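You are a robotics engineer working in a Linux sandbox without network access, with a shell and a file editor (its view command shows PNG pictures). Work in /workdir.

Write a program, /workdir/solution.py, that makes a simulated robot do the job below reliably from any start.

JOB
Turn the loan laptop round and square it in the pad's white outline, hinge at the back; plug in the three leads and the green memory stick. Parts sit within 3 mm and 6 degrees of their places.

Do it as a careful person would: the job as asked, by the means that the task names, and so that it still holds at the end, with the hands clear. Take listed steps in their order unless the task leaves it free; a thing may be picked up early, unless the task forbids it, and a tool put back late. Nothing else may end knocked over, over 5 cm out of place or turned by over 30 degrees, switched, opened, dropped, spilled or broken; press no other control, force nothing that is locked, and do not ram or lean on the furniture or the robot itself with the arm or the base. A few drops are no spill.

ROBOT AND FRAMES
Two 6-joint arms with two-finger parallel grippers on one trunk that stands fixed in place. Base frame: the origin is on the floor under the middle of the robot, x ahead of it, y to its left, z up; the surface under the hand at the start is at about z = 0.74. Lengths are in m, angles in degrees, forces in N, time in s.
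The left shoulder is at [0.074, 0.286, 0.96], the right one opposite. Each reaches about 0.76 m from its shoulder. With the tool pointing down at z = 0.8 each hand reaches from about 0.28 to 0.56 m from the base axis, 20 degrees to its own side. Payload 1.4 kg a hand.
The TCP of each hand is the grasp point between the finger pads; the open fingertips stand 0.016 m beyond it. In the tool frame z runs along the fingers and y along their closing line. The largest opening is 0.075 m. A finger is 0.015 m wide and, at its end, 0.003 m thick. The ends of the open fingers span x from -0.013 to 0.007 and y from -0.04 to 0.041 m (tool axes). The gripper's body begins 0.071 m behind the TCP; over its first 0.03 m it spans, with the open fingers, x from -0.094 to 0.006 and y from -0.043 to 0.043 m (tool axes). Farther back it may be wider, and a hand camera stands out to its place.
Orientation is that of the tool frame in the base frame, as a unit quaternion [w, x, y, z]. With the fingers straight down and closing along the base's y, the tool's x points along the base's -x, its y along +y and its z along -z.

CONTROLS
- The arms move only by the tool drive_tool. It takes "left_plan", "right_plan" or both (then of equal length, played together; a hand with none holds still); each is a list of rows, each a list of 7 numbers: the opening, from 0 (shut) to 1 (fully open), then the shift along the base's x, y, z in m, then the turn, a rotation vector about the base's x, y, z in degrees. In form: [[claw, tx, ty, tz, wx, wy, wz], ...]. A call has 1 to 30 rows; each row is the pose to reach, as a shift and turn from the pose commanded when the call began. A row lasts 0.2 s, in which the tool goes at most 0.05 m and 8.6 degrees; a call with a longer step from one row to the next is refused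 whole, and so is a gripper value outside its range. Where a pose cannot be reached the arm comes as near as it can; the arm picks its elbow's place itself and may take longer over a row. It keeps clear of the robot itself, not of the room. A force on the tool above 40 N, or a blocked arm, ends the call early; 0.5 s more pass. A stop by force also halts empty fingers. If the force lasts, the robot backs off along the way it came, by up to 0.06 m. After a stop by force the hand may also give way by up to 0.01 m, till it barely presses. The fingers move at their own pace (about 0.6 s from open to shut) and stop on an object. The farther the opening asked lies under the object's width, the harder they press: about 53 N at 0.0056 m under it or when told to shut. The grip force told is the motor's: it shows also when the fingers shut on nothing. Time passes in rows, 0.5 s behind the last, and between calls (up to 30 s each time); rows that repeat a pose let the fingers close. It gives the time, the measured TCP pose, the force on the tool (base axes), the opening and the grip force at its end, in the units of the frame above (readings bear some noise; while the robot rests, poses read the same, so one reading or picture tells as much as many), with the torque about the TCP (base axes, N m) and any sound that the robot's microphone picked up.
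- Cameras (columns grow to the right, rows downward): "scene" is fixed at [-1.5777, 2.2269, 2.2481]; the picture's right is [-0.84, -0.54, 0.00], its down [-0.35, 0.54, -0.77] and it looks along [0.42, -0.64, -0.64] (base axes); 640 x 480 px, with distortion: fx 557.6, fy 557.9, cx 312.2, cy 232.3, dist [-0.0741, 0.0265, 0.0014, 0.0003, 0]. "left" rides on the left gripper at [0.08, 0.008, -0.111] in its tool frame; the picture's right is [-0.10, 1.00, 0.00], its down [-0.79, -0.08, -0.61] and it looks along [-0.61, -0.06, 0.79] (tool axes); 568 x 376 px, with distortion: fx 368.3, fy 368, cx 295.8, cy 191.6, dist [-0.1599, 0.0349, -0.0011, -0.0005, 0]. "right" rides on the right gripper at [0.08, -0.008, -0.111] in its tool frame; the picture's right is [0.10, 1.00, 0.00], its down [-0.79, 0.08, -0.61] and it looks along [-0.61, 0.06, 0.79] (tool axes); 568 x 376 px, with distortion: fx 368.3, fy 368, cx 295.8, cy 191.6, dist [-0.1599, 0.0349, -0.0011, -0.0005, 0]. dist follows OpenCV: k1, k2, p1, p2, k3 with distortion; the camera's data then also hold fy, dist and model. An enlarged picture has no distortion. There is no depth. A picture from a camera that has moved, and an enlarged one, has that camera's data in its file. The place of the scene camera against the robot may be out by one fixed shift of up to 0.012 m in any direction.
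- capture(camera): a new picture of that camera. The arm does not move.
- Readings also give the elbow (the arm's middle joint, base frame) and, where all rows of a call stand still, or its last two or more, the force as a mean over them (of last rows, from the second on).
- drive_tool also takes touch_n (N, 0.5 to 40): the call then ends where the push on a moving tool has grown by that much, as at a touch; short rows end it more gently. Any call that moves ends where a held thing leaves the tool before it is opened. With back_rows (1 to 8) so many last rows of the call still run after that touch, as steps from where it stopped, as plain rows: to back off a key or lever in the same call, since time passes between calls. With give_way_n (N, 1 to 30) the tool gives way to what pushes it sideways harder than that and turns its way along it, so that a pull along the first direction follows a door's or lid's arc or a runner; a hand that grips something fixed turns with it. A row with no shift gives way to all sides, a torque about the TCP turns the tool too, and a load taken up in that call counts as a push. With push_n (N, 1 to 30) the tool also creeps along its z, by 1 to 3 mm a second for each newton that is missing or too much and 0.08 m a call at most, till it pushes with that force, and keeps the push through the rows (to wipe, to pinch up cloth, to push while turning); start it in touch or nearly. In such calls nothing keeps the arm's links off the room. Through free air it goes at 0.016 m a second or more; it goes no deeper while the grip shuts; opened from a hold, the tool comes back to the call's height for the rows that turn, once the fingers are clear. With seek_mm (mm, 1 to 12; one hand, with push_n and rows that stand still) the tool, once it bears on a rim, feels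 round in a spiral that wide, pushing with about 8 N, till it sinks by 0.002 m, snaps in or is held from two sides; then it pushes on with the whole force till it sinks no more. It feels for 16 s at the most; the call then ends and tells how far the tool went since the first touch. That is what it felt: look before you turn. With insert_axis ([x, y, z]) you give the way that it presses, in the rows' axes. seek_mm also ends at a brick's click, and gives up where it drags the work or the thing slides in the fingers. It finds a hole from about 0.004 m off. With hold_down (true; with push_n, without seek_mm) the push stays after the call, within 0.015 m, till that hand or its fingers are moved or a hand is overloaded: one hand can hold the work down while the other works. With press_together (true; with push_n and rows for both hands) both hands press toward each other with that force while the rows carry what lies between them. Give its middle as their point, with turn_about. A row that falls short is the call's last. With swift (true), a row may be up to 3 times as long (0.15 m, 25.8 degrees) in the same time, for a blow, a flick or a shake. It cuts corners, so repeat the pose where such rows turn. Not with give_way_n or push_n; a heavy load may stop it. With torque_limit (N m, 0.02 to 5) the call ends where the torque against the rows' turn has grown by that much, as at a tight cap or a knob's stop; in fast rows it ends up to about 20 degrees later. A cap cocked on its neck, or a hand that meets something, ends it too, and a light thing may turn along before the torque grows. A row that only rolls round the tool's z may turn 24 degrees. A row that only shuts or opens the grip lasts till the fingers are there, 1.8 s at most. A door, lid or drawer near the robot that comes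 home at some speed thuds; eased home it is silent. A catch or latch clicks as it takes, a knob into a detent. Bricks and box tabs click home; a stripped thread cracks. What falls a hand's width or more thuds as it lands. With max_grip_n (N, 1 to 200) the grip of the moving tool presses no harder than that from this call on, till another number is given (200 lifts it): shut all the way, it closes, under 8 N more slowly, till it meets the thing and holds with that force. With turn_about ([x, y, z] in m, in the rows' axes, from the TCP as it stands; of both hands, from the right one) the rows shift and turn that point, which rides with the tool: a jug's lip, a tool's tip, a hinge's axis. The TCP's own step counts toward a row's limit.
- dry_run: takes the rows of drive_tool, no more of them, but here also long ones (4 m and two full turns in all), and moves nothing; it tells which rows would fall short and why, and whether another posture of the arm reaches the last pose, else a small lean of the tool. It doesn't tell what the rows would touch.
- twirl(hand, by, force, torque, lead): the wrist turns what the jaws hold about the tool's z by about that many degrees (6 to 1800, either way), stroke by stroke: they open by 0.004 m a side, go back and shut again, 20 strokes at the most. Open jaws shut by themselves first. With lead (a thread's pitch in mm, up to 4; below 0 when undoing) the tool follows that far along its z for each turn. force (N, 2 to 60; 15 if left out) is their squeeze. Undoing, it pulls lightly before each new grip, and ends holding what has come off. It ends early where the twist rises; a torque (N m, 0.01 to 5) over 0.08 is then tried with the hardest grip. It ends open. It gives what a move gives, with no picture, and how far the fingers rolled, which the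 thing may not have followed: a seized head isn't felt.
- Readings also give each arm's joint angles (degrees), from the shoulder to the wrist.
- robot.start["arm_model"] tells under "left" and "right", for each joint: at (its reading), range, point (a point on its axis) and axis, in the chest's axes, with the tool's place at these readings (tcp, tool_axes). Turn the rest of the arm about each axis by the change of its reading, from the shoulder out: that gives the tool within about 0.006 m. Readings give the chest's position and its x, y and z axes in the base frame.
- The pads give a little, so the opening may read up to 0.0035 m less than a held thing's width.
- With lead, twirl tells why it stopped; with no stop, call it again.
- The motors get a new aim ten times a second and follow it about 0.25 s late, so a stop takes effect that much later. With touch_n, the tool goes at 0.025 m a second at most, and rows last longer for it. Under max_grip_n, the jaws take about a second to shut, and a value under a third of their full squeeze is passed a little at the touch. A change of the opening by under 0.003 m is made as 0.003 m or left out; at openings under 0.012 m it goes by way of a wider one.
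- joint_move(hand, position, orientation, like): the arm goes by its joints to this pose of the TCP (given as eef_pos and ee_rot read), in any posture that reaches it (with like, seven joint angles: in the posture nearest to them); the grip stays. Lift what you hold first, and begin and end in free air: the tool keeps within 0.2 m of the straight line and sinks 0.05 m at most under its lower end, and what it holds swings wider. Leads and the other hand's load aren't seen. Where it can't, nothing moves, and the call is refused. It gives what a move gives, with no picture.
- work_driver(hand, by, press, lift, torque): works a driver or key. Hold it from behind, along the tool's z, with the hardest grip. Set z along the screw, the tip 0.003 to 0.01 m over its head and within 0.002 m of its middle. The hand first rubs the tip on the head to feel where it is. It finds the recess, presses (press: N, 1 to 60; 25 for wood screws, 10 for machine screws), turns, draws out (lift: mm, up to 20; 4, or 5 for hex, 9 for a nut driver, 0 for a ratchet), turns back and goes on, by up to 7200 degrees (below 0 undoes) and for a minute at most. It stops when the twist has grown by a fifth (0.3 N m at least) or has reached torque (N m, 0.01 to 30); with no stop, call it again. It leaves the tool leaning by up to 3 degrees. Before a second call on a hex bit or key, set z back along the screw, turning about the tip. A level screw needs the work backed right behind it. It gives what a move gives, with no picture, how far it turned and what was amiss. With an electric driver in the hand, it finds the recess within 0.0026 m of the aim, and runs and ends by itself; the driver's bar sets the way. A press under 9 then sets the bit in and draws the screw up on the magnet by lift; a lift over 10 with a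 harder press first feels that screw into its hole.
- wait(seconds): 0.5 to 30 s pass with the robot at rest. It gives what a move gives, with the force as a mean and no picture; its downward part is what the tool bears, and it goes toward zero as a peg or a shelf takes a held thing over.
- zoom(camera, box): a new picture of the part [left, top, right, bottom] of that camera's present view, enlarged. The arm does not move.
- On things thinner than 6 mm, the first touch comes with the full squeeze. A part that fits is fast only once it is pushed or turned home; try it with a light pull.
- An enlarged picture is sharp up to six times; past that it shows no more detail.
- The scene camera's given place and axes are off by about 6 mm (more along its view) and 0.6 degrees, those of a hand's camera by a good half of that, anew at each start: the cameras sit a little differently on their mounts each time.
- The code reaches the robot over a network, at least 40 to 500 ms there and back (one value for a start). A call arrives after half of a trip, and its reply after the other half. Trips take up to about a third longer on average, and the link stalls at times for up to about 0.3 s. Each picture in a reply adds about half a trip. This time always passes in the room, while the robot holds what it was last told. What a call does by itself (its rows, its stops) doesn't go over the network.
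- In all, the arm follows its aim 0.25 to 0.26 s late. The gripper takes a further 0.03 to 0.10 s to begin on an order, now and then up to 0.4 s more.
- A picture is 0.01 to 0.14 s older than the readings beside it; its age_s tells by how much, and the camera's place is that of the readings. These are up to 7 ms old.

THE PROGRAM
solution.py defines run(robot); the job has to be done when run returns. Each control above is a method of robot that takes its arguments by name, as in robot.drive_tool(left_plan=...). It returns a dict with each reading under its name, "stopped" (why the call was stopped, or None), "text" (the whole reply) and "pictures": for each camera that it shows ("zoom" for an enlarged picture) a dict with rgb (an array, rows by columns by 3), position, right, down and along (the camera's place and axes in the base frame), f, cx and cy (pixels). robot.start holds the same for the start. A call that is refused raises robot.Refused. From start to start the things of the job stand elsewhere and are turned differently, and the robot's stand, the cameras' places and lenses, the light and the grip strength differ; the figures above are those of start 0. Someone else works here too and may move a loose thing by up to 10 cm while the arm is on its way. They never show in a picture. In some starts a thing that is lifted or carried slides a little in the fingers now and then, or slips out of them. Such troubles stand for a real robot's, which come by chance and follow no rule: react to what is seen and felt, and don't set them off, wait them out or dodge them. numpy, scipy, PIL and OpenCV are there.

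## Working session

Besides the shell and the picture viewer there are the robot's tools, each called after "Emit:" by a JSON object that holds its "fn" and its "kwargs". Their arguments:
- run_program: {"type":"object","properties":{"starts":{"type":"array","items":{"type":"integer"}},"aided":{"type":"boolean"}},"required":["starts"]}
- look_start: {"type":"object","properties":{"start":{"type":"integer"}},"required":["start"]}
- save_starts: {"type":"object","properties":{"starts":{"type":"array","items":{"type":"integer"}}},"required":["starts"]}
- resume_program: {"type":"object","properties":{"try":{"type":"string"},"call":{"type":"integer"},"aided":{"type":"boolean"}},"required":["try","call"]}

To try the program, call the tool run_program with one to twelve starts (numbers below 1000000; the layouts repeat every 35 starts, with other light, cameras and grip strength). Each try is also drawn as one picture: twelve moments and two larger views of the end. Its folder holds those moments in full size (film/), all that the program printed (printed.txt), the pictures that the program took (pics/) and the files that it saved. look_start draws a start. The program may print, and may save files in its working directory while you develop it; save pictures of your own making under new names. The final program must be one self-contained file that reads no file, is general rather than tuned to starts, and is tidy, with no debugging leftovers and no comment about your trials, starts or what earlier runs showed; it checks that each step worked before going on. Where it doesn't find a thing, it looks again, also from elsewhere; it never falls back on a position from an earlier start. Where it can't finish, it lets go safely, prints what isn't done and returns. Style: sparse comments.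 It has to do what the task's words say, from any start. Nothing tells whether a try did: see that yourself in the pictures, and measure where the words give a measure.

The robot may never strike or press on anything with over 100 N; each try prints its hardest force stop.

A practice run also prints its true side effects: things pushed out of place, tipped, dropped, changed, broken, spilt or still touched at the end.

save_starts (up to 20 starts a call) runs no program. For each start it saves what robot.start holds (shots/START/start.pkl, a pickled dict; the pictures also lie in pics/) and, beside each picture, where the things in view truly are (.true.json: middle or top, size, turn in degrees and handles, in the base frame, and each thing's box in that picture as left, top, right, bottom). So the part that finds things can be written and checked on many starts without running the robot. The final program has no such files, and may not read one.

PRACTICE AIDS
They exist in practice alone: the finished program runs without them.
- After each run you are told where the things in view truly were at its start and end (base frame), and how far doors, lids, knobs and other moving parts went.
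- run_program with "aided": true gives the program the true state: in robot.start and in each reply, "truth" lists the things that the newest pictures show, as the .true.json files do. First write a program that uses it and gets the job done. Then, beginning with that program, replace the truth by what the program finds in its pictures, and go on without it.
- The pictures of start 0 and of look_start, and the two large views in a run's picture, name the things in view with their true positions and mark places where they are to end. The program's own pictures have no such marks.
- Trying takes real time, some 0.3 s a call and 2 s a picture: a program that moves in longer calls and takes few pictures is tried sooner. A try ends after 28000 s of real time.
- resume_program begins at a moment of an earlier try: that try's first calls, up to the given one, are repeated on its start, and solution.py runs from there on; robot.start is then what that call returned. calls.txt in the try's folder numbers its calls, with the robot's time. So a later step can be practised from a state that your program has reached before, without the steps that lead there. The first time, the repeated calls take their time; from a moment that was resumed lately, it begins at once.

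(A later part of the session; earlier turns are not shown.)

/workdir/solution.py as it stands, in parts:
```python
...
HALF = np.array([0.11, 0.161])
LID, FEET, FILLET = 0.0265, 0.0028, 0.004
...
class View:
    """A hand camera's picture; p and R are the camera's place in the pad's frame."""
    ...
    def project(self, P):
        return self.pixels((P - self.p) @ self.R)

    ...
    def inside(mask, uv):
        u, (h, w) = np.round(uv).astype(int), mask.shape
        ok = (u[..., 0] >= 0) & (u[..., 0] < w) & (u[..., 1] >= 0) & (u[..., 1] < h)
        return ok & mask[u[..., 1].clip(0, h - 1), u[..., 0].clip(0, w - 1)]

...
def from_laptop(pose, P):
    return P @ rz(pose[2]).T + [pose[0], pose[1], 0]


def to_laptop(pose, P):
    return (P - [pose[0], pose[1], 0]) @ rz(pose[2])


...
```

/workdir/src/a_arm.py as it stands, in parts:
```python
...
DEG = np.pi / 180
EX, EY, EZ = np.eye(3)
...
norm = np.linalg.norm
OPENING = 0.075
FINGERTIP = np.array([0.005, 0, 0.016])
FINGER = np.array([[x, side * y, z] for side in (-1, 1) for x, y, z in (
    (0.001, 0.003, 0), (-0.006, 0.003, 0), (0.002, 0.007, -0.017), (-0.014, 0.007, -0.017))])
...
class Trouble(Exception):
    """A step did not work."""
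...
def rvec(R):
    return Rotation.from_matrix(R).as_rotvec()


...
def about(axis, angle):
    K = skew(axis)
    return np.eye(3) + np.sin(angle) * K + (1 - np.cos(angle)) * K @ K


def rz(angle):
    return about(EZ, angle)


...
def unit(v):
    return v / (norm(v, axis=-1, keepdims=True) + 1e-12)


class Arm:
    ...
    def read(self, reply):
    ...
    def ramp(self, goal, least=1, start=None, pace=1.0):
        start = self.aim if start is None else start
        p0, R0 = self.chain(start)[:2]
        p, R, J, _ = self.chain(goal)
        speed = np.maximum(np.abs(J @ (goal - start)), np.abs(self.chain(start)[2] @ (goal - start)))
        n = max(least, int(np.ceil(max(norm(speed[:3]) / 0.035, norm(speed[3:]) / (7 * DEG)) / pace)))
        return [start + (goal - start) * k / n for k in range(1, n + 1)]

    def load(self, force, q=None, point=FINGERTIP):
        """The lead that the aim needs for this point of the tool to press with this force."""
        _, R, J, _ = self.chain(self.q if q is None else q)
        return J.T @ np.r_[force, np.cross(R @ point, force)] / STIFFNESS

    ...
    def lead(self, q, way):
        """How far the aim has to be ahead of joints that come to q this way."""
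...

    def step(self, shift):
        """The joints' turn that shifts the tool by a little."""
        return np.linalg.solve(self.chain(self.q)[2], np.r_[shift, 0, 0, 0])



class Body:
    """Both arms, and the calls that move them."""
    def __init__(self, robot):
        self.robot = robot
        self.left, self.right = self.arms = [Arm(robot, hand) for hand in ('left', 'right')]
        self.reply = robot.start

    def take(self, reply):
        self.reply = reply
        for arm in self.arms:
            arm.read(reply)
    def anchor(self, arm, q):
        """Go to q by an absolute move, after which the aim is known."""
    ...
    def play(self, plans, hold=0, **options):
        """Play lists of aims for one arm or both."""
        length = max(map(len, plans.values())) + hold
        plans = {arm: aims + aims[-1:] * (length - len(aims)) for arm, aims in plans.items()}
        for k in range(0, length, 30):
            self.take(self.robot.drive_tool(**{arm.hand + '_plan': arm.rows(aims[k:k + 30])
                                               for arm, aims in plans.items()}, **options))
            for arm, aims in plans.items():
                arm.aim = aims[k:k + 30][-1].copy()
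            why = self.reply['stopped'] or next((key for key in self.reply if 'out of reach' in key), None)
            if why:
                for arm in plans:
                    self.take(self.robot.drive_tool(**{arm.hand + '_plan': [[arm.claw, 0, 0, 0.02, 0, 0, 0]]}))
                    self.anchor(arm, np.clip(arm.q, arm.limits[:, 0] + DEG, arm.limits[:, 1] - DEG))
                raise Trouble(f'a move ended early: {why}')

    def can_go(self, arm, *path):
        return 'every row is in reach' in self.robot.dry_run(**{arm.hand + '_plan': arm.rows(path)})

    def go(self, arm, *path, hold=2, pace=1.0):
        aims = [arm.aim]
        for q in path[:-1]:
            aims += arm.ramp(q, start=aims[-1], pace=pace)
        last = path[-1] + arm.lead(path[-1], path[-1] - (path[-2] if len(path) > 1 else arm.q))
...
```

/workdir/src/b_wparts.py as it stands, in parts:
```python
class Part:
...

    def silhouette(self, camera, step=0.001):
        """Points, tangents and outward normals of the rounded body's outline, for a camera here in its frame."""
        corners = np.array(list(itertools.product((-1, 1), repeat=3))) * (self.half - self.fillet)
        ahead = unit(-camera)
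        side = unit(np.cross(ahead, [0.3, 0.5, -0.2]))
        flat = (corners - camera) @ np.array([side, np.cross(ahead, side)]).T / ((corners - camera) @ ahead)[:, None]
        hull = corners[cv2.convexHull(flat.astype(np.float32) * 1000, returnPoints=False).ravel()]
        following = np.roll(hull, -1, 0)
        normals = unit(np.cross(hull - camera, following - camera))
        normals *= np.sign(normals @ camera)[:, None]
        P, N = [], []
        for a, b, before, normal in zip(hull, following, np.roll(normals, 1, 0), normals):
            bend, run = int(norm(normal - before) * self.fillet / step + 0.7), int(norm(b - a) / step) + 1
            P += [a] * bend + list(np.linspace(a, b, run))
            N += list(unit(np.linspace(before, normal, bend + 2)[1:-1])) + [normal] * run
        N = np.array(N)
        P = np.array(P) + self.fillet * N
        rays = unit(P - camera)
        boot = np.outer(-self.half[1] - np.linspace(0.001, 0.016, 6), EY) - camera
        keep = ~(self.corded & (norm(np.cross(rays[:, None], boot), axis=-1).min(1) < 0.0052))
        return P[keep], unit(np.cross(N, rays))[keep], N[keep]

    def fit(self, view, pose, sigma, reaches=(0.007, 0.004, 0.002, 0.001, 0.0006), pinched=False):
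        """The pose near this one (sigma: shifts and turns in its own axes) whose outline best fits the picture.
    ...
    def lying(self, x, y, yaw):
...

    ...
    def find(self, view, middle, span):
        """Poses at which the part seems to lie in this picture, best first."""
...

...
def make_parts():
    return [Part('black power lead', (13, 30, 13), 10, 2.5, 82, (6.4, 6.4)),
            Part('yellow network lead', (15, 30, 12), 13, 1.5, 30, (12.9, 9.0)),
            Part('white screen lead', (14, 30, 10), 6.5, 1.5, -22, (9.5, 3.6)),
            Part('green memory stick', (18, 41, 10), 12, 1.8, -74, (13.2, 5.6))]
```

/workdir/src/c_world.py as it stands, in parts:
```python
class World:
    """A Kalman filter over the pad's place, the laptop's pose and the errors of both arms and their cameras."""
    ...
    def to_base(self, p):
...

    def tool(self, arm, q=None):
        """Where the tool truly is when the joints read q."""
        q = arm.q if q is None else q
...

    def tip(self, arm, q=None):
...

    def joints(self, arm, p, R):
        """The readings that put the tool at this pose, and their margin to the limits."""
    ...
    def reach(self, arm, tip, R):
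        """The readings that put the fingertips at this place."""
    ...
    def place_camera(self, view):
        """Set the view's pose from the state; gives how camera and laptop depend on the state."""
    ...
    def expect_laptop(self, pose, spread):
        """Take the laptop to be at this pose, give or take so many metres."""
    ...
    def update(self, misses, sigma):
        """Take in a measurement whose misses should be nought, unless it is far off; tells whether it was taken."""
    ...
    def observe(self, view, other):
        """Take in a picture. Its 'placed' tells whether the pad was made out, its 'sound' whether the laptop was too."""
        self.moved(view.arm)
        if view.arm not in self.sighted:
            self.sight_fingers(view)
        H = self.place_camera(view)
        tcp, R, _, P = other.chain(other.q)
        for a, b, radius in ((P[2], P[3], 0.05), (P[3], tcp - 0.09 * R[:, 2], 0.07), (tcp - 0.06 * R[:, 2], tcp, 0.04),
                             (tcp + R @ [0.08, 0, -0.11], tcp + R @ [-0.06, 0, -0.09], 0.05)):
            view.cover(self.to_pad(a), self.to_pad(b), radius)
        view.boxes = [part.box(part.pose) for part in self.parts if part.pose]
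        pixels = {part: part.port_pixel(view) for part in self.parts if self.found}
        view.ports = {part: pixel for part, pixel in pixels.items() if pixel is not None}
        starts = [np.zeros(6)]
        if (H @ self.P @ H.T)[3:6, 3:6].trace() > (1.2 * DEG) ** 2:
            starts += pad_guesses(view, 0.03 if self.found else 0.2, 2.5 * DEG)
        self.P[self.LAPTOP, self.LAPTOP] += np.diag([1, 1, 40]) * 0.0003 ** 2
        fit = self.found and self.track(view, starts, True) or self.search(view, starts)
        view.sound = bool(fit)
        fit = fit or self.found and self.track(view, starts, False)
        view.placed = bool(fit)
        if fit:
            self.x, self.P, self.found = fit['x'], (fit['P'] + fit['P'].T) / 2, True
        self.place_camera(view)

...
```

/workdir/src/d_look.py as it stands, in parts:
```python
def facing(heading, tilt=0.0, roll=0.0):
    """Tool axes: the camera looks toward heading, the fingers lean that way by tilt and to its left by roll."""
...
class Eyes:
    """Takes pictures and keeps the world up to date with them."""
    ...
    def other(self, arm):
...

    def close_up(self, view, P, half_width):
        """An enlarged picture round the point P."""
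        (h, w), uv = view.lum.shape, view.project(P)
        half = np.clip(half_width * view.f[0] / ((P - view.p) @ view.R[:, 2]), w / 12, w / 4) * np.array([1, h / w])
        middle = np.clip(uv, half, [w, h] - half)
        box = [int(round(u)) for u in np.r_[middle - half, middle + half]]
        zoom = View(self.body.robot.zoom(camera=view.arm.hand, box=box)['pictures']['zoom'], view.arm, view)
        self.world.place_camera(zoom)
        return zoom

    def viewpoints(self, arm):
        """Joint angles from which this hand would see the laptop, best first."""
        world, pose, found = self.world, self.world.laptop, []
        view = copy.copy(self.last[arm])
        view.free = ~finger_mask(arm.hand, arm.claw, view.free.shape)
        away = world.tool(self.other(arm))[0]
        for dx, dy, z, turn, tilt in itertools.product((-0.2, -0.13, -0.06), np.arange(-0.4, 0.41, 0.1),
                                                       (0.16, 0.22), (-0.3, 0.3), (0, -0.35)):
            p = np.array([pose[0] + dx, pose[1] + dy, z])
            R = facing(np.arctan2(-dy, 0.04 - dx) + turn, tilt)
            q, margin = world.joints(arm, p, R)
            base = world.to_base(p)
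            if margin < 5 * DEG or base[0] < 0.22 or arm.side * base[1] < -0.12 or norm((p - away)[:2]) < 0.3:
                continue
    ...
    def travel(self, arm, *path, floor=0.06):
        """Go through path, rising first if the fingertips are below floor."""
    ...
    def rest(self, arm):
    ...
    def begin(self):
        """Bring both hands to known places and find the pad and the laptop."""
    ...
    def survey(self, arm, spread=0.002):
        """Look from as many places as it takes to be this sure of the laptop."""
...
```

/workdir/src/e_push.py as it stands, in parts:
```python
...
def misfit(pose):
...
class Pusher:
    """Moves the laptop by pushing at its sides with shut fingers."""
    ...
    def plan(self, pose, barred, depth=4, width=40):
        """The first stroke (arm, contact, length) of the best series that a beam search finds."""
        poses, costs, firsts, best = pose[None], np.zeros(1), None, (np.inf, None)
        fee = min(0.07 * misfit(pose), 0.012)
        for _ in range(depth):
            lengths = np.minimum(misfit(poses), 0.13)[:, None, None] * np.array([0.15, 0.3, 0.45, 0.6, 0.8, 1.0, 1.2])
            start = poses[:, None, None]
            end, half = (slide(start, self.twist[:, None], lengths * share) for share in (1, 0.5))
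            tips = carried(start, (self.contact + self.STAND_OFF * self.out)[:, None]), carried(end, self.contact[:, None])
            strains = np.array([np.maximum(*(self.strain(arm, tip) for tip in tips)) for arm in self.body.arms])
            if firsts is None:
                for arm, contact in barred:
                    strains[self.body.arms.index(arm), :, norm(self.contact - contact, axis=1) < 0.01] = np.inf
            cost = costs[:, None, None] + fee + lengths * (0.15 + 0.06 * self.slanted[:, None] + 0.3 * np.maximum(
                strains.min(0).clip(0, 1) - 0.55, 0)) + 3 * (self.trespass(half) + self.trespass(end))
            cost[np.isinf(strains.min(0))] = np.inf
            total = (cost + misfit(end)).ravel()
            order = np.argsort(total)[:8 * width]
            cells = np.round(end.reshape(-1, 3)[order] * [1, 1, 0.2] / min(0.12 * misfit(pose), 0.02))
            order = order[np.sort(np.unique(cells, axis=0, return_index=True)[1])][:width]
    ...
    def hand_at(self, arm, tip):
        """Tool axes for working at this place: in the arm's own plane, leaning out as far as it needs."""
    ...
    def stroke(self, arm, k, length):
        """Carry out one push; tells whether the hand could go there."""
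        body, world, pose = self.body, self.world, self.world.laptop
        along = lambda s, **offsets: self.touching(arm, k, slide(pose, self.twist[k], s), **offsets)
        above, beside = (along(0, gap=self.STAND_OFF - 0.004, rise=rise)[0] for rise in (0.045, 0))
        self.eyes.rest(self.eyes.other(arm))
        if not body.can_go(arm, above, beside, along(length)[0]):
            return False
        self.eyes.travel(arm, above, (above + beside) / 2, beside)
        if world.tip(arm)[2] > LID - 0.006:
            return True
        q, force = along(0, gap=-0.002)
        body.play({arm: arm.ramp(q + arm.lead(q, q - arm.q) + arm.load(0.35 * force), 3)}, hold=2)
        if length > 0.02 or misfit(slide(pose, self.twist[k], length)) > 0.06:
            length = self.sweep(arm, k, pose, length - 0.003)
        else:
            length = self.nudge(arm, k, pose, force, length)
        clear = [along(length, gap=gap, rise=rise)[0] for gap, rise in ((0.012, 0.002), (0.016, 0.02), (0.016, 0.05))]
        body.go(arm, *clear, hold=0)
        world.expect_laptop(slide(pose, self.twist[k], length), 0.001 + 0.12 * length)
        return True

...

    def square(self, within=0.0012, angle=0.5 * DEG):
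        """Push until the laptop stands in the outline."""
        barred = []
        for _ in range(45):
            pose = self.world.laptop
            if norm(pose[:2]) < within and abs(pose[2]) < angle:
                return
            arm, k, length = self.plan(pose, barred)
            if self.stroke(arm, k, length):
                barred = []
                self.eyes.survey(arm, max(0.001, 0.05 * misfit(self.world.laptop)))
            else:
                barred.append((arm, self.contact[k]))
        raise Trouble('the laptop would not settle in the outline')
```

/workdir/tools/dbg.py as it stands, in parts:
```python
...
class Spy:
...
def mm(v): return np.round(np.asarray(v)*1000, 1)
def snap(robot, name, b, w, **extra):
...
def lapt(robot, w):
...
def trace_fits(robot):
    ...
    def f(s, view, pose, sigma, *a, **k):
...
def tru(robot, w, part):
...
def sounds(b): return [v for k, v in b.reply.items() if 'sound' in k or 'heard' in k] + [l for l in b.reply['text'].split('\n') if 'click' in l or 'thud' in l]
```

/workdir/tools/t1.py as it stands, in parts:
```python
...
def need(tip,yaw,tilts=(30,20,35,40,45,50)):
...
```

```bash
cd /workdir && cp -r src /tmp/src_w4 && python3 - <<'E'
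import re
def sub(f,a,b):
    s=open(f).read(); assert s.count(a)==1,(f,a,s.count(a)); open(f,'w').write(s.replace(a,b))
sub('src/b_wparts.py',"(18, 41, 10), 12, 1.8","(18, 43, 10), 10, 1.8")
sub('src/b_wparts.py','''    def silhouette(self''','''    def seat(self, laptop):
        return from_laptop(laptop, self.port - self.half[1] * EY), rz(laptop[2])

    def silhouette(self''')
sub('src/c_world.py',"view.boxes = [part.box(part.pose) for part in self.parts if part.pose]",
 "view.boxes = [part.box(part.pose or part.seat(self.laptop)) for part in self.parts if part.pose or part.home]")
sub('src/a_arm.py','''                for arm in plans:
                    self.take(self.robot.drive_tool(**{arm.hand + '_plan': [[arm.claw, 0, 0, 0.02, 0, 0, 0]]}))
                    self.anchor(arm, np.clip(arm.q, arm.limits[:, 0] + DEG, arm.limits[:, 1] - DEG))
                raise Trouble(f'a move ended early: {why}')
''','''                for arm in plans:
                    self.recover(arm)
                raise Trouble(f'a move ended early: {why}')

    def recover(self, arm):
        """Make the aim known again after a move that was cut short."""
        for _ in range(5):
            try:
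                return self.anchor(arm, np.clip(arm.q, arm.limits[:, 0] + 0.5 * DEG, arm.limits[:, 1] - 0.5 * DEG))
            except self.robot.Refused:
                self.take(self.robot.drive_tool(**{arm.hand + '_plan': [[arm.claw, 0.01, 0, 0.015, 0, 0, 0]]}))
''')
sub('src/a_arm.py','''0, 0, 0])



class Body''','''0, 0, 0])


class Body''')
sub('src/a_arm.py','''        self.reply = robot.start

    def take(self, reply):
        self.reply = reply
''','''        self.reply, self.snapped = robot.start, False

    def take(self, reply):
        self.reply = reply
        self.snapped |= 'snap' in reply.get('heard', '')
''')
sub('src/d_look.py','''    def close_up(self, view, P, half_width):
        """An enlarged picture round the point P."""
        (h, w), uv = view.lum.shape, view.project(P)
        half = np.clip(half_width * view.f[0] / ((P - view.p) @ view.R[:, 2]), w / 12, w / 4) * np.array([1, h / w])
        middle = np.clip(uv, half, [w, h] - half)
        box = [int(round(u)) for u in np.r_[middle - half, middle + half]]
        zoom = View(self.body.robot.zoom(camera=view.arm.hand, box=box)['pictures']['zoom'], view.arm, view)
        self.world.place_camera(zoom)
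        return zoom
''','''    def close_up(self, view, P, half_width):
        """An enlarged picture round the point P."""
        (h, w), uv = view.lum.shape, view.project(P)
        half = np.clip(half_width * view.f[0] / ((P - view.p) @ view.R[:, 2]), w / 12, w / 4) * np.array([1, h / w])
        middle = np.clip(uv, half, [w, h] - half)
        box = [int(round(u)) for u in np.r_[middle - half, middle + half]]
        zoom = View(self.body.robot.zoom(camera=view.arm.hand, box=box)['pictures']['zoom'], view.arm, view)
        self.world.place_camera(zoom)
        return zoom

    def look_down(self, spot):
        """A picture of this spot of the desk from the right hand, or None if it is out of reach."""
        body, world, arm = self.body, self.world, self.body.right
        way = (world.to_base(spot) - arm.points[0]) * [1, 1, 0]
        R = facing(np.arctan2(way[1], way[0]), np.interp(norm(way), (0.15, 0.55), (-25, 5)) * DEG)
        q, margin = world.joints(arm, spot - 0.27 * R @ unit(np.array([-0.35, 0, 1])) - R @ self.last[arm].mount, R)
        if margin < 2 * DEG or not body.can_go(arm, q):
            return None
        self.travel(arm, q)
        body.grip(arm, 0, hold=1)
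        body.anchor(arm, q)
        return self.look(arm)
''')
sub('src/e_push.py','''    def square(self, within=0.0012, angle=0.5 * DEG):
        """Push until the laptop stands in the outline."""
        barred = []
        for _ in range(45):
            pose = self.world.laptop
            if norm(pose[:2]) < within and abs(pose[2]) < angle:
                return
            arm, k, length = self.plan(pose, barred)
''','''    def squared(self, within):
        pose = self.world.laptop
        return norm(pose[:2]) < within and abs(pose[2]) < within / 0.14

    def square(self):
        """Push until the laptop stands in the outline."""
        barred = []
        for _ in range(45):
            if self.squared(0.0012):
                return
            arm, k, length = self.plan(self.world.laptop, barred)
''')
sub('src/e_push.py','''        fee = min(0.07 * misfit(pose), 0.012)
''','''        fee = min(0.07 * misfit(pose), 0.012)
        plugged = np.any([part.home & (norm((self.contact - part.port)[:, :2], axis=1) < 0.02) for part in self.world.parts], 0)
''')
sub('src/e_push.py','''            if firsts is None:
                for arm, contact in barred:''','''            strains[:, :, plugged] = np.inf
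            if firsts is None:
                for arm, contact in barred:''')
sub('src/e_push.py','''        above, beside = (along(0, gap=self.STAND_OFF - 0.004, rise=rise)[0] for rise in (0.045, 0))
        self.eyes.rest(self.eyes.other(arm))
        if not body.can_go(arm, above, beside, along(length)[0]):
            return False
''','''        try:
            above, beside = (along(0, gap=self.STAND_OFF - 0.004, rise=rise)[0] for rise in (0.045, 0))
            end = along(length + 0.005)[0]
        except Trouble:
            return False
        self.eyes.rest(self.eyes.other(arm))
        if not body.can_go(arm, above, beside, end):
            return False
        arm.claw = 0.0
''')
E
cat > src/f_plug.py <<'E'


def compose(a, b):
    return a[0] + a[1] @ b[0], a[1] @ b[1]


def inverse(a):
    return -a[0] @ a[1], a[1].T


def yaw_of(R):
    return np.arctan2(-R[0, 1], R[1, 1])


class Grip:
    """A way to take a part: by its sides or by its ends. Only an upright grip by the sides serves for plugging."""

    def __init__(self, part, tilt, roll=0, by_ends=False):
        self.part, self.tilt, self.roll, self.by_ends = part, tilt * DEG, roll * DEG, by_ends
        self.width = 2 * part.half[1] + part.nose if by_ends else 2 * part.half[0]
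        self.opening = self.width + (0.02 if by_ends else 0.022)
        self.upright = not roll and not by_ends

    @classmethod
    def choices(cls, part):
        yield from (cls(part, tilt) for tilt in (30, 22, 38, 14))
        if not part.corded:
            yield from (cls(part, tilt, by_ends=True) for tilt in (-25, -35, -10, -45, 10, 30))
        yield from (cls(part, tilt, roll) for roll in (-9, 9, -15, 15, -21, 21, -27, 27) for tilt in (30, 15, 42))

    def at(self, pose):
        """Where the fingertips go, and the tool's axes, for a part that lies at this pose."""
        part = self.part
        along = part.nose / 2 if self.by_ends else part.half[1] - 0.02 - 0.003 * (not part.corded)
        spot = pose[0] + rz(yaw_of(pose[1])) @ [0, along, self.width / 2 * abs(np.sin(self.roll)) - part.half[2]]
        return spot, facing(yaw_of(pose[1]) + np.pi / 2 * (not self.by_ends), self.tilt, self.roll)


class Fetcher:
    """Finds the parts and handles them with the right hand."""

    HOVER = 0.035
    OVERVIEWS = ((0.04, -0.33), (-0.1, -0.33), (0.12, -0.42), (-0.05, -0.45), (0.1, -0.24), (-0.12, -0.22), (0.2, -0.33))

    def __init__(self, eyes):
        self.eyes, self.body, self.world, self.arm = eyes, eyes.body, eyes.world, eyes.body.right
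        self.source = self.grip = None

    def fetch(self, part):
        """Find the part and take it in a grip from which it can go in."""
        for x, y in self.OVERVIEWS:
            view = self.eyes.look_down(np.array([x, y, 0]))
            for pose in part.find(view, (x, y), 0.2)[:2] if view else ():
                if norm(pose[0] - part.seat(self.world.laptop)[0]) > 0.015 and self.pick(part, pose):
                    return
        raise Trouble(f'the {part.name} could not be found and picked up')

    def pick(self, part, pose):
        """Take the part from about this pose, shifting it first if it lies awkwardly; tells whether the hand has it."""
        for _ in range(4):
            pose = self.hover(part, pose)
            if pose is None:
                break
            if self.take(part, pose):
                if self.grip.upright:
                    self.gauge(part)
                    return True
                pose = self.lay(part, self.handy_place(part))
        return False

    def choose_grip(self, part, pose):
        body, world, arm = self.body, self.world, self.arm
        for grip in Grip.choices(part):
            spot, R = grip.at(pose)
            path = [world.joints(arm, spot + shift - R @ FINGERTIP, R) for shift in ([0, 0, self.HOVER], [-0.01, 0, -0.008])]
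            if min(margin for _, margin in path) > 2.5 * DEG and body.can_go(arm, *(q for q, _ in path)):
                return grip
        raise Trouble(f'the {part.name} lies out of reach')

    def hover(self, part, pose):
        """Bring the open hand over the part; gives its pose as seen from there, or None."""
        arm = self.arm
        for _ in range(4):
            self.grip = self.choose_grip(part, pose)
            spot, R = self.grip.at(pose)
            arm.claw = self.grip.opening / OPENING
            self.eyes.travel(arm, self.world.reach(arm, spot + self.HOVER * EZ, R), floor=0.045)
            view = self.eyes.look(arm)
            found = part.find(view, pose[0], 0.12)
            if not found:
                break
            before, pose = pose, min(found, key=lambda other: norm(other[0] - pose[0]) + 0.01 * norm(other[1] - pose[1]))
            if norm(pose[0] - before[0]) < 0.01 and norm(rvec(pose[1] @ before[1].T)) < 10 * DEG:
                return part.fit(self.eyes.close_up(view, pose[0], 0.04), pose, part.LYING, (0.002, 0.001, 0.0006))[0]
        return None

    def creep(self, q, force=np.zeros(3)):
        """One short move toward q, with the lead that friction and this force need."""
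        arm = self.arm
        self.body.play({arm: arm.ramp(q + arm.lead(q, q - arm.q) + arm.load(force, q))}, hold=2)

    def take(self, part, pose):
        """Go down to the desk and shut the fingers; tells whether they have the part between them."""
        body, world, arm = self.body, self.world, self.arm
        spot, R = self.grip.at(pose)
        body.go(arm, world.reach(arm, spot + 0.016 * EZ, R))
        self.creep(world.reach(arm, spot + (0.003 + 0.011 * abs(np.sin(self.grip.roll))) * EZ, R))
        self.creep(world.reach(arm, spot, R), -2.5 * EZ)
        body.grip(arm, 0)
        if abs(arm.gap - self.grip.width + 0.0008) > (0.0015 if self.grip.upright else 0.0035):
            self.let_go(part)
            return False
        p, R = compose(inverse(world.tool(arm)), pose)
        self.source, part.grasp = pose, (p * [1, self.grip.by_ends, 1], R)
        return True

    def gauge(self, part):
        """Work out how the part sits in the fingers, while they still touch the desk."""
        world, arm, desk = self.world, self.arm, self.source[0][2] - part.half[2]
        view = self.look(part)
        world.update(lambda: world.tip(arm)[2] - desk, 0.0007)
        world.place_camera(view)
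        p, R = world.tool(arm)
        across = R[:, 1] * np.sign(part.grasp[1][1, 0])
        ahead = unit(np.cross(EZ, across))
        pose = np.r_[self.held(part)[0][:2], self.source[0][2]], np.column_stack([across, ahead, np.cross(across, ahead)])
        part.grasp = compose(inverse((p, R)), pose)
        self.refit(part, view, np.array([0.0001, 0.0025, 0.0004, 0.5 * DEG, 0.1 * DEG, 0.1 * DEG]), 0.0025)

    def held(self, part):
        return compose(self.world.tool(self.arm), part.grasp)

    def holding(self, part, pose):
        """Joint angles that bring the held part to this pose."""
        p, R = compose(pose, inverse(part.grasp))
        return self.world.reach(self.arm, p + R @ FINGERTIP, R)

    def look(self, part):
        part.pose = self.held(part)
        return self.eyes.look(self.arm)

    def refit(self, part, view, sigma, reach):
        """Fit the part in the fingers to an enlarged picture; gives the share of its outline that was found."""
        zoom = self.eyes.close_up(view, self.held(part)[0], 0.028)
        part.pose, share = part.fit(zoom, self.held(part), sigma, (reach, 0.001, 0.0006), True)
        part.grasp = compose(inverse(self.world.tool(self.arm)), part.pose)
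        return share

    def carry(self, part, *poses):
        """Lift the held part just clear of the others and take it through these poses."""
        p, R = self.held(part)
        self.body.go(self.arm, *(self.holding(part, pose) for pose in ((np.r_[p[:2], 0.03], R), *poses)))
        if self.arm.gap < self.grip.width - 0.004:
            raise Trouble(f'the {part.name} slipped out of the fingers')

    def handy_place(self, part):
        """A free place before the part's port."""
        return part.lying(part.port[0], -0.207, 0) if part.corded else part.lying(part.port[0] + 0.008, -0.285, 0)

    def lay(self, part, pose):
        """Put the held part down at this pose, and give that back."""
        self.carry(part, (pose[0] + 0.022 * EZ, pose[1]), (pose[0] + 0.008 * EZ, pose[1]))
        self.creep(self.holding(part, pose), -1.5 * EZ)
        self.let_go(part)
        return pose

    def let_go(self, part):
        body, world, arm = self.body, self.world, self.arm
        body.play({arm: [arm.q]}, hold=1)
        body.grip(arm, self.grip.opening)
        part.pose = part.grasp = None
        p, R = world.tool(arm)
        body.go(arm, *(world.joints(arm, p + rise * EZ, R)[0] for rise in (0.02, 0.04)))


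class Plugger:
    """Pushes the parts into their ports with the right hand while the left one backs the laptop."""

    FORCES = (2, 4, 6, 9, 12, 15, 18, 21, 24, 27, 30)
    FLEX = 0.0003

    def __init__(self, pusher):
        self.pusher, self.eyes, self.body, self.world = pusher, pusher.eyes, pusher.body, pusher.world
        self.fetcher, self.arm, self.helper = Fetcher(self.eyes), self.body.right, self.body.left
        self.braced = None

    def plug(self, part):
        self.brace(part)
        self.fetcher.fetch(part)
        self.fetcher.carry(part, self.before_port(part, [0, -0.035, 0.02]))
        self.insert(part)
        self.fetcher.let_go(part)
        self.unbrace()
        part.home = True
        if not self.seen_home(part, self.eyes.look(self.arm)):
            self.inspect([part])

    def check_laptop(self):
        if not self.pusher.squared(0.004):
            raise Trouble('the laptop has moved')

    def brace(self, part):
        """Set the left fingers against the laptop's far side, in line with the port."""
        body, world, arm = self.body, self.world, self.helper

        def fingers(gap, rise):
            edge = from_laptop(world.laptop, np.array([part.port[0], HALF[1], 0.007]))
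            R = about(EX, 12 * DEG) @ self.pusher.hand_at(arm, edge)
            return world.reach(arm, edge + ((FINGER @ R.T @ -EY).max() + gap) * EY + rise * EZ, R)

        arm.claw = 0.0
        self.eyes.travel(arm, fingers(0.014, 0.045), floor=0.05)
        body.anchor(arm, fingers(0.014, 0.045))
        self.eyes.look(arm)
        self.check_laptop()
        self.braced = arm.q.copy()
        body.go(arm, fingers(0.013, 0.022), fingers(0.012, 0))
        if world.tip(arm)[2] > LID - 0.008:
            raise Trouble('the left fingers found no room behind the laptop')
        touch = fingers(0, 0)
        body.play({arm: arm.ramp(touch + arm.lead(touch, touch - arm.q) + arm.load(-2 * EY), 4)}, hold=2)
        self.braced = arm.q.copy()

    def unbrace(self):
        if self.braced is not None:
            p, R = self.world.tool(self.helper)
            self.braced = None
            self.body.go(self.helper, *(self.world.joints(self.helper, p + way, R)[0]
                                        for way in ([0, 0.012, 0], [0, 0.015, 0.05])), hold=0)

    def before_port(self, part, offset):
        """The part's pose when its nose's tip is at this offset from the port."""
        laptop = self.world.laptop
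        return from_laptop(laptop, part.port + offset - EY * (part.half[1] + part.nose)), rz(laptop[2])

    def nose(self, part):
        """The offset of the held part's nose from its port."""
        p, R = self.fetcher.held(part)
        return to_laptop(self.world.laptop, p + R[:, 1] * (part.half[1] + part.nose)) - part.port

    def slope(self, part):
        """How steeply the camera looks down on the port. The part's place is least sure along that line."""
        way = to_laptop(self.world.laptop, self.eyes.last[self.arm].p) - part.port
        return way[2] / way[1]

    def presenting(self, part, aside, depth):
        """Joint angles with the nose at this depth on the line of sight that passes the port so far aside."""
        offset = [aside[0], depth, aside[1] + self.slope(part) * min(depth, 0.002)]
        return self.fetcher.holding(part, self.before_port(part, offset))

    def insert(self, part):
        """Feel for the port, each time at the likeliest place that is left, until the part snaps in."""
        grid = np.stack(np.meshgrid(*[np.linspace(-0.005, 0.005, 41)] * 2), -1)
        odds = (1 + (norm(grid, axis=-1) / 0.0012) ** 2) ** -2
        for attempt in range(12):
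            aside = grid.reshape(-1, 2)[cv2.GaussianBlur(odds, (0, 0), 3).argmax()]
            self.line_up(part, aside)
            tried = self.press(part, aside, thorough=attempt % 4 == 3)
            if self.body.snapped:
                return
            odds *= 1 - 0.85 * np.exp(-0.5 * (norm(grid - tried, axis=-1) / 0.001) ** 2)
            self.body.go(self.arm, self.fetcher.holding(part, self.before_port(part, self.nose(part) * [1, 0, 1] - 0.012 * EY)))
        raise Trouble(f'the {part.name} would not go in')

    def line_up(self, part, aside):
        """Look at the port, then bring the nose up to it."""
        fetcher = self.fetcher
        self.body.go(self.arm, fetcher.holding(part, self.before_port(part, [0, -0.028, 0.002])))
        fetcher.look(part)
        self.check_laptop()
        for depth in (-0.018, -0.013, -0.009, -0.007):
            fetcher.creep(self.presenting(part, aside, depth))
        fetcher.look(part)
        self.body.snapped = False
        for depth in (-0.005, -0.003, -0.001, 0.001, 0.003):
            fetcher.creep(self.presenting(part, aside, min(depth, self.nose(part)[1] + 0.003)))

    def press(self, part, aside, thorough):
        """Push harder and harder until the part snaps in or proves to bear on the rim; gives where it first bore."""
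        depths, tried = [], None
        for force in self.FORCES:
            self.squeeze(self.presenting(part, aside, self.nose(part)[1] + 0.001), part, force)
            x, y, z = self.nose(part)
            depths.append(y - self.FLEX * force)
            tried = np.array([x, z - self.slope(part) * min(y, 0.002)]) if tried is None else tried
            stuck = force >= 12 and depths[-1] - depths[0] < 0.001 and depths[-1] < 0.0045
            if self.body.snapped or stuck and not thorough:
                break
        self.squeeze(self.arm.q, part, 0, rows=5)
        self.world.expect_laptop(self.world.laptop, 0.001)
        return tried

    def squeeze(self, q, part, force, rows=3):
        """Push the part toward q with this force, and the laptop back with nearly as much."""
        arm, helper, inward = self.arm, self.helper, rz(self.world.laptop[2])[:, 1]
        counter = max(force - 2.0, 1.5) * (-inward - 0.4 * EZ)
        self.body.play({arm: arm.ramp(q + arm.lead(q, q - arm.q) + arm.load(force * inward, q, part.grasp[0]), rows),
                        helper: helper.ramp(self.braced + helper.load(counter, self.braced, FINGERTIP - 0.017 * EZ), rows)},
                       hold=2)

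    def seen_home(self, part, view):
        """Whether this picture shows the part in its port."""
        seat = part.seat(self.world.laptop)
        if not view.inside(view.free, view.project(seat[0])):
            return False
        sigma = np.array([0.002, 0.004, 0.0005, DEG, DEG, 3 * DEG])
        pose, share = part.fit(self.eyes.close_up(view, seat[0], 0.035), seat, sigma, (0.004, 0.002, 0.001, 0.0006))
        return share > 0.4 and norm(pose[0] - seat[0]) < 0.003

    def inspect(self, parts):
        """Look from above, and from more than one place if need be, whether these parts are in their ports."""
        for x, y in ((0, -0.19), (0.06, -0.21), (-0.06, -0.17), (0, -0.25)):
            view = parts and self.eyes.look_down(np.array([x, y, 0]))
            parts = [part for part in parts if not (view and self.seen_home(part, view))]
        for part in parts:
            part.home = False
        if parts:
            raise Trouble(f'the {parts[0].name} is not seen in its port')

    def free_hands(self):
        """Put down what the hand holds, and take the fingers from the laptop."""
        fetcher = self.fetcher
        try:
            for part in self.world.parts:
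                if part.grasp and self.arm.gap > 0.005:
                    if self.nose(part)[1] > -0.012:
                        self.body.go(self.arm, fetcher.holding(part, self.before_port(part, self.nose(part) * [1, 0, 1] - 0.02 * EY)))
                    fetcher.lay(part, fetcher.source)
        finally:
            for part in self.world.parts:
                if part.grasp:
                    fetcher.let_go(part)
            self.unbrace()
E
cat > src/z_main.py <<'E'


class Job:
    """The steps in their order; after any trouble it frees the hands, looks again and goes on with what is left."""

    ROUNDS, TRIES = 14, 4

    def __init__(self, robot):
        self.body = Body(robot)
        self.world = World(self.body)
        self.eyes = Eyes(self.body, self.world)
        self.pusher = Pusher(self.eyes)
        self.plugger = Plugger(self.pusher)
        self.begun, self.tries = False, {part: 0 for part in self.world.parts}

    def attempt(self, step):
        try:
            step()
            return True
        except (Trouble, self.body.robot.Refused) as trouble:
            print('Trouble:', trouble)
            return False

    def square(self, within):
        """Look where the laptop is, and square it if it stands farther off than this."""
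        arm = self.body.right
        self.eyes.rest(self.body.left)
        self.eyes.survey(arm, max(0.001, 0.05 * misfit(self.world.laptop)))
        if not self.pusher.squared(within):
            self.pusher.square()

    def work(self):
        if not self.begun:
            self.eyes.begin()
            self.begun = True
            self.pusher.square()
        else:
            self.square(0.002)
        for part in self.world.parts:
            if not part.home and self.tries[part] < self.TRIES:
                self.tries[part] += 1
                self.plugger.plug(part)
        self.square(0.002)
        self.plugger.inspect([part for part in self.world.parts if part.home])

    def run(self):
        for _ in range(self.ROUNDS):
            if self.attempt(self.work):
                break
            self.attempt(self.plugger.free_hands)
        for arm in self.body.arms:
            self.attempt(lambda: self.eyes.rest(arm))
        if not (self.world.found and self.pusher.squared(0.003)):
            print('Not done: the laptop is not square in the outline.')
        for part in self.world.parts:
            if not part.home:
                print(f'Not done: the {part.name} is not plugged in.')


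def run(robot):
    Job(robot).run()
E
cat > tools/full.py <<'E'

def go(robot, job=None):
    job = job or Job(robot); w, b, g = job.world, job.body, job.plugger; f = g.fetcher; A = b.right; trace_fits(robot)
    def wrap_(obj, name, before=None, after=None):
        fn = getattr(obj, name)
        def call(*a, **k):
            before and before(*a, **k)
            r = fn(*a, **k)
            after and after(r, *a, **k)
            return r
        setattr(obj, name, call)
    def P(*a): print(robot.n, *a)
    def lap(): return f'lap {mm(w.laptop[:2])} {w.laptop[2]/DEG:.1f} true {lapt(robot, w)}'
    wrap_(job.pusher, 'stroke', None, lambda r, arm, k, l: P('stroke', arm.hand, k, mm(l), r))
    wrap_(job.eyes, 'look', None, lambda v, arm: P('  look', arm.hand, int(v.sound), int(v.placed), len(v.ports), lap()))
    def plug0(part): P('=====', part.name); snap(robot, f'plug_{part.colour}_{job.tries[part]}', b, w)
    wrap_(g, 'plug', plug0)
    wrap_(f, 'hover', None, lambda r, part, pose: P('hover', mm(pose[0]), r and (mm(r[0]), round(yaw_of(r[1])/DEG)), tru(robot, w, part), f.grip and (round(f.grip.tilt/DEG), round(f.grip.roll/DEG), f.grip.by_ends)))
    wrap_(f, 'take', None, lambda r, part, pose: P('take', r, A.gap, mm(w.tip(A))))
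    wrap_(f, 'gauge', None, lambda r, part: P('gauged', mm(part.pose[0]), tru(robot, w, part)))
    wrap_(f, 'look', None, lambda v, part: P('   held', mm(part.pose[0]), tru(robot, w, part), 'nose', mm(g.nose(part))))
    wrap_(g, 'line_up', None, lambda r, part, aside: P('lined', mm(aside), mm(g.nose(part))))
    wrap_(g, 'squeeze', None, lambda r, q, part, F, **k: P('   F', F, mm(g.nose(part)), A.force, b.left.force, sounds(b)))
    wrap_(g, 'press', None, lambda r, part, aside, **k: P('PRESS', part.colour, 'IN' if b.snapped else 'MISS', mm(r), mm(g.nose(part))))
    wrap_(g, 'seen_home', None, lambda r, part, v: P('seen_home', part.colour, r, tru(robot, w, part)))
    wrap_(b, 'take', None, lambda r, reply: (reply.get('heard') not in (None, 'snap') or reply.get('stopped')) and P('!!!', reply.get('heard'), reply.get('stopped')))
    job.run()
    P('END', lap(), [p.home for p in w.parts], b.reply['clock'])
E
cat > mk <<'E'
#!/bin/bash
cd /workdir; ./build src/z_main.py tools/dbg.py tools/full.py "$@"
E
chmod +x mk; ./mk; tail -5 solution.py
```

```text
    wrap_(g, 'press', None, lambda r, part, aside, **k: P('PRESS', part.colour, 'IN' if b.snapped else 'MISS', mm(r), mm(g.nose(part))))
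    wrap_(g, 'seen_home', None, lambda r, part, v: P('seen_home', part.colour, r, tru(robot, w, part)))
    wrap_(b, 'take', None, lambda r, reply: (reply.get('heard') not in (None, 'snap') or reply.get('stopped')) and P('!!!', reply.get('heard'), reply.get('stopped')))
    job.run()
    P('END', lap(), [p.home for p in w.parts], b.reply['clock'])
```

Emit:
{"fn": "run_program", "kwargs": {"starts": [18], "aided": true}}

```text
start 18: the program ran to its end; ended at 415 s after 285 calls; force stops 0; side effects: none; picture: runs/024_start18/film.png
truly, at the start (base frame, m): loan laptop middle [0.415, 0.28, 0.751], turned -95.0 degrees; black power plug middle [0.493, -0.189, 0.746], turned -2.0 degrees; yellow network plug middle [0.422, -0.13, 0.746], turned 0.0 degrees; white screen plug middle [0.349, -0.139, 0.745], turned 7.0 degrees; white screen lead middle [0.495, -0.3, 0.743]; yellow network lead middle [0.537, -0.251, 0.743]; loan laptop lid middle [0.414, 0.281, 0.764], turned to -0.0 degrees (shut 0.0, open 110.0); black power lead middle [0.586, -0.23, 0.743]
truly, at the end (base frame, m): loan laptop middle [0.371, 0.145, 0.751], turned -89.0 degrees; black power plug middle [0.456, -0.031, 0.752], turned 3.0 degrees; white screen plug middle [0.35, -0.033, 0.752], turned 1.0 degrees; green memory stick middle [0.299, -0.034, 0.752], turned 1.0 degrees; loan laptop lid middle [0.37, 0.145, 0.764], turned to -0.0 degrees (shut 0.0, open 110.0); white screen lead middle [0.488, -0.229, 0.744]; yellow network lead middle [0.53, -0.181, 0.744]
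truly, parts that move: loan laptop lid turns from 0 (shut) to 110 (open) degrees: -0 at the start, -0 to -0 on the way, -0 at the end
0.3] 0.4 true (array([ 1., -0.]), 1.0)
     fit 234 green 0.99 [-0.1 -0.2  0.4] [ 0.6 -0.   0.1]
234 hover [ -66. -285.    4.] (array([ -65.2, -286.2,    3.1]), 0) (array([ -65., -288.,    4.]), 0.0, 90) (30, 0, False)
238 take True 0.017 [ -65.9 -288.3   -2.5]
239   look right 1 1 1 lap [1.  0.3] 0.4 true (array([ 1., -0.]), 1.0)
239    held [ -65.9 -286.2    3.1] (array([ -65., -288.,    4.]), 0.0, 90) nose [  4.9 -93.3  -6.7]
     fit 240 green 1.0 [-0.   0.2  0.3] [ 0.5 -0.  -0. ]
240 gauged [ -66.  -286.     3.3] (array([ -65., -288.,    4.]), 0.0, 90)
243   look right 1 1 1 lap [1.  0.7] 0.4 true (array([ 1., -0.]), 1.0)
243    held [ -71.4 -223.3   12.5] (array([ -70., -227.,   12.]), 0.0, 89) nose [  0.9 -32.    0.8]
248   look right 0 1 0 lap [1.  0.7] 0.4 true (array([ 1., -0.]), 1.0)
248    held [ -73.5 -201.6   12.5] (array([ -73., -205.,   13.]), 0.0, 89) nose [-1.9 -9.8  1.4]
253 lined [0. 0.] [ 1.1  1.7 -0. ]
254    F 2 [0.7 3.  0.4] [ 0.  -3.2  2.4] [-1.3  1.9 -0.6] []
255    F 4 [0.1 4.5 0.4] [-0.8 -4.3  0.6] [-1.1  1.9  0.7] []
256    F 6 [0.  6.  0.9] [-1.6 -8.4  1.4] [0.5 4.5 0.9] []
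257    F 9 [-0.1  8.2  1.3] [ -1.5 -11.4   1.5] [0.  6.8 1.1] []
258    F 12 [ 0.  11.4  1.7] [ -2.2 -13.1   1.2] [-2.1  9.6  3.9] []
259    F 15 [-0.1 15.4  2.4] [ -1.4 -17.3   1.4] [-0.1 12.6  4.9] ['snap']
260    F 0 [-0.4 11.2  0.6] [ 0.6 -2.5  1. ] [-0.3  0.2  2.2] []
260 PRESS green IN [0.7 1.2] [-0.4 11.2  0.6]
265   look right 1 1 0 lap [1.1 0.7] 0.4 true (array([ 1., -0.]), 1.0)
     fit 266 green 0.99 [-0.1 -0.6 -0. ] [1.1 0.3 0.1]
266 seen_home green True (array([ -70.9, -184. ,   11. ]), 1.0, 90)
270   look right 1 1 0 lap [1.2 0.8] 0.4 true (array([ 1., -0.]), 1.0)
275   look right 1 1 0 lap [1.1 0.8] 0.4 true (array([ 1., -0.]), 1.0)
     fit 276 black 0.7 [2.1 0.4 0. ] [ 0.1 -0.3  1.4]
276 seen_home black True (array([  86., -176.,   11.]), 3.0, 90)
     fit 277 yellow 0.84 [ 1.1 -0.2 -0.1] [-0.2 -0.1  1. ]
277 seen_home yellow True (array([  33. , -175.5,   11. ]), 1.0, 90)
     fit 278 white 0.84 [ 0.3 -1.3  0.1] [0.1 0.4 0.2]
278 seen_home white True (array([ -20. , -176.3,   11. ]), 1.0, 91)
278 seen_home green False (array([ -70.9, -184. ,   11. ]), 1.0, 90)
283   look right 1 1 0 lap [1.3 0.7] 0.4 true (array([ 1., -0.]), 1.0)
     fit 284 green 0.87 [ 0.6 -1.6  0.2] [-0.3  0.1  0. ]
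284 seen_home green True (array([ -70.9, -184. ,   11. ]), 1.0, 90)
285 END lap [1.3 0.7] 0.4 true (array([ 1., -0.]), 1.0) [True, True, True, True] 415.2
```

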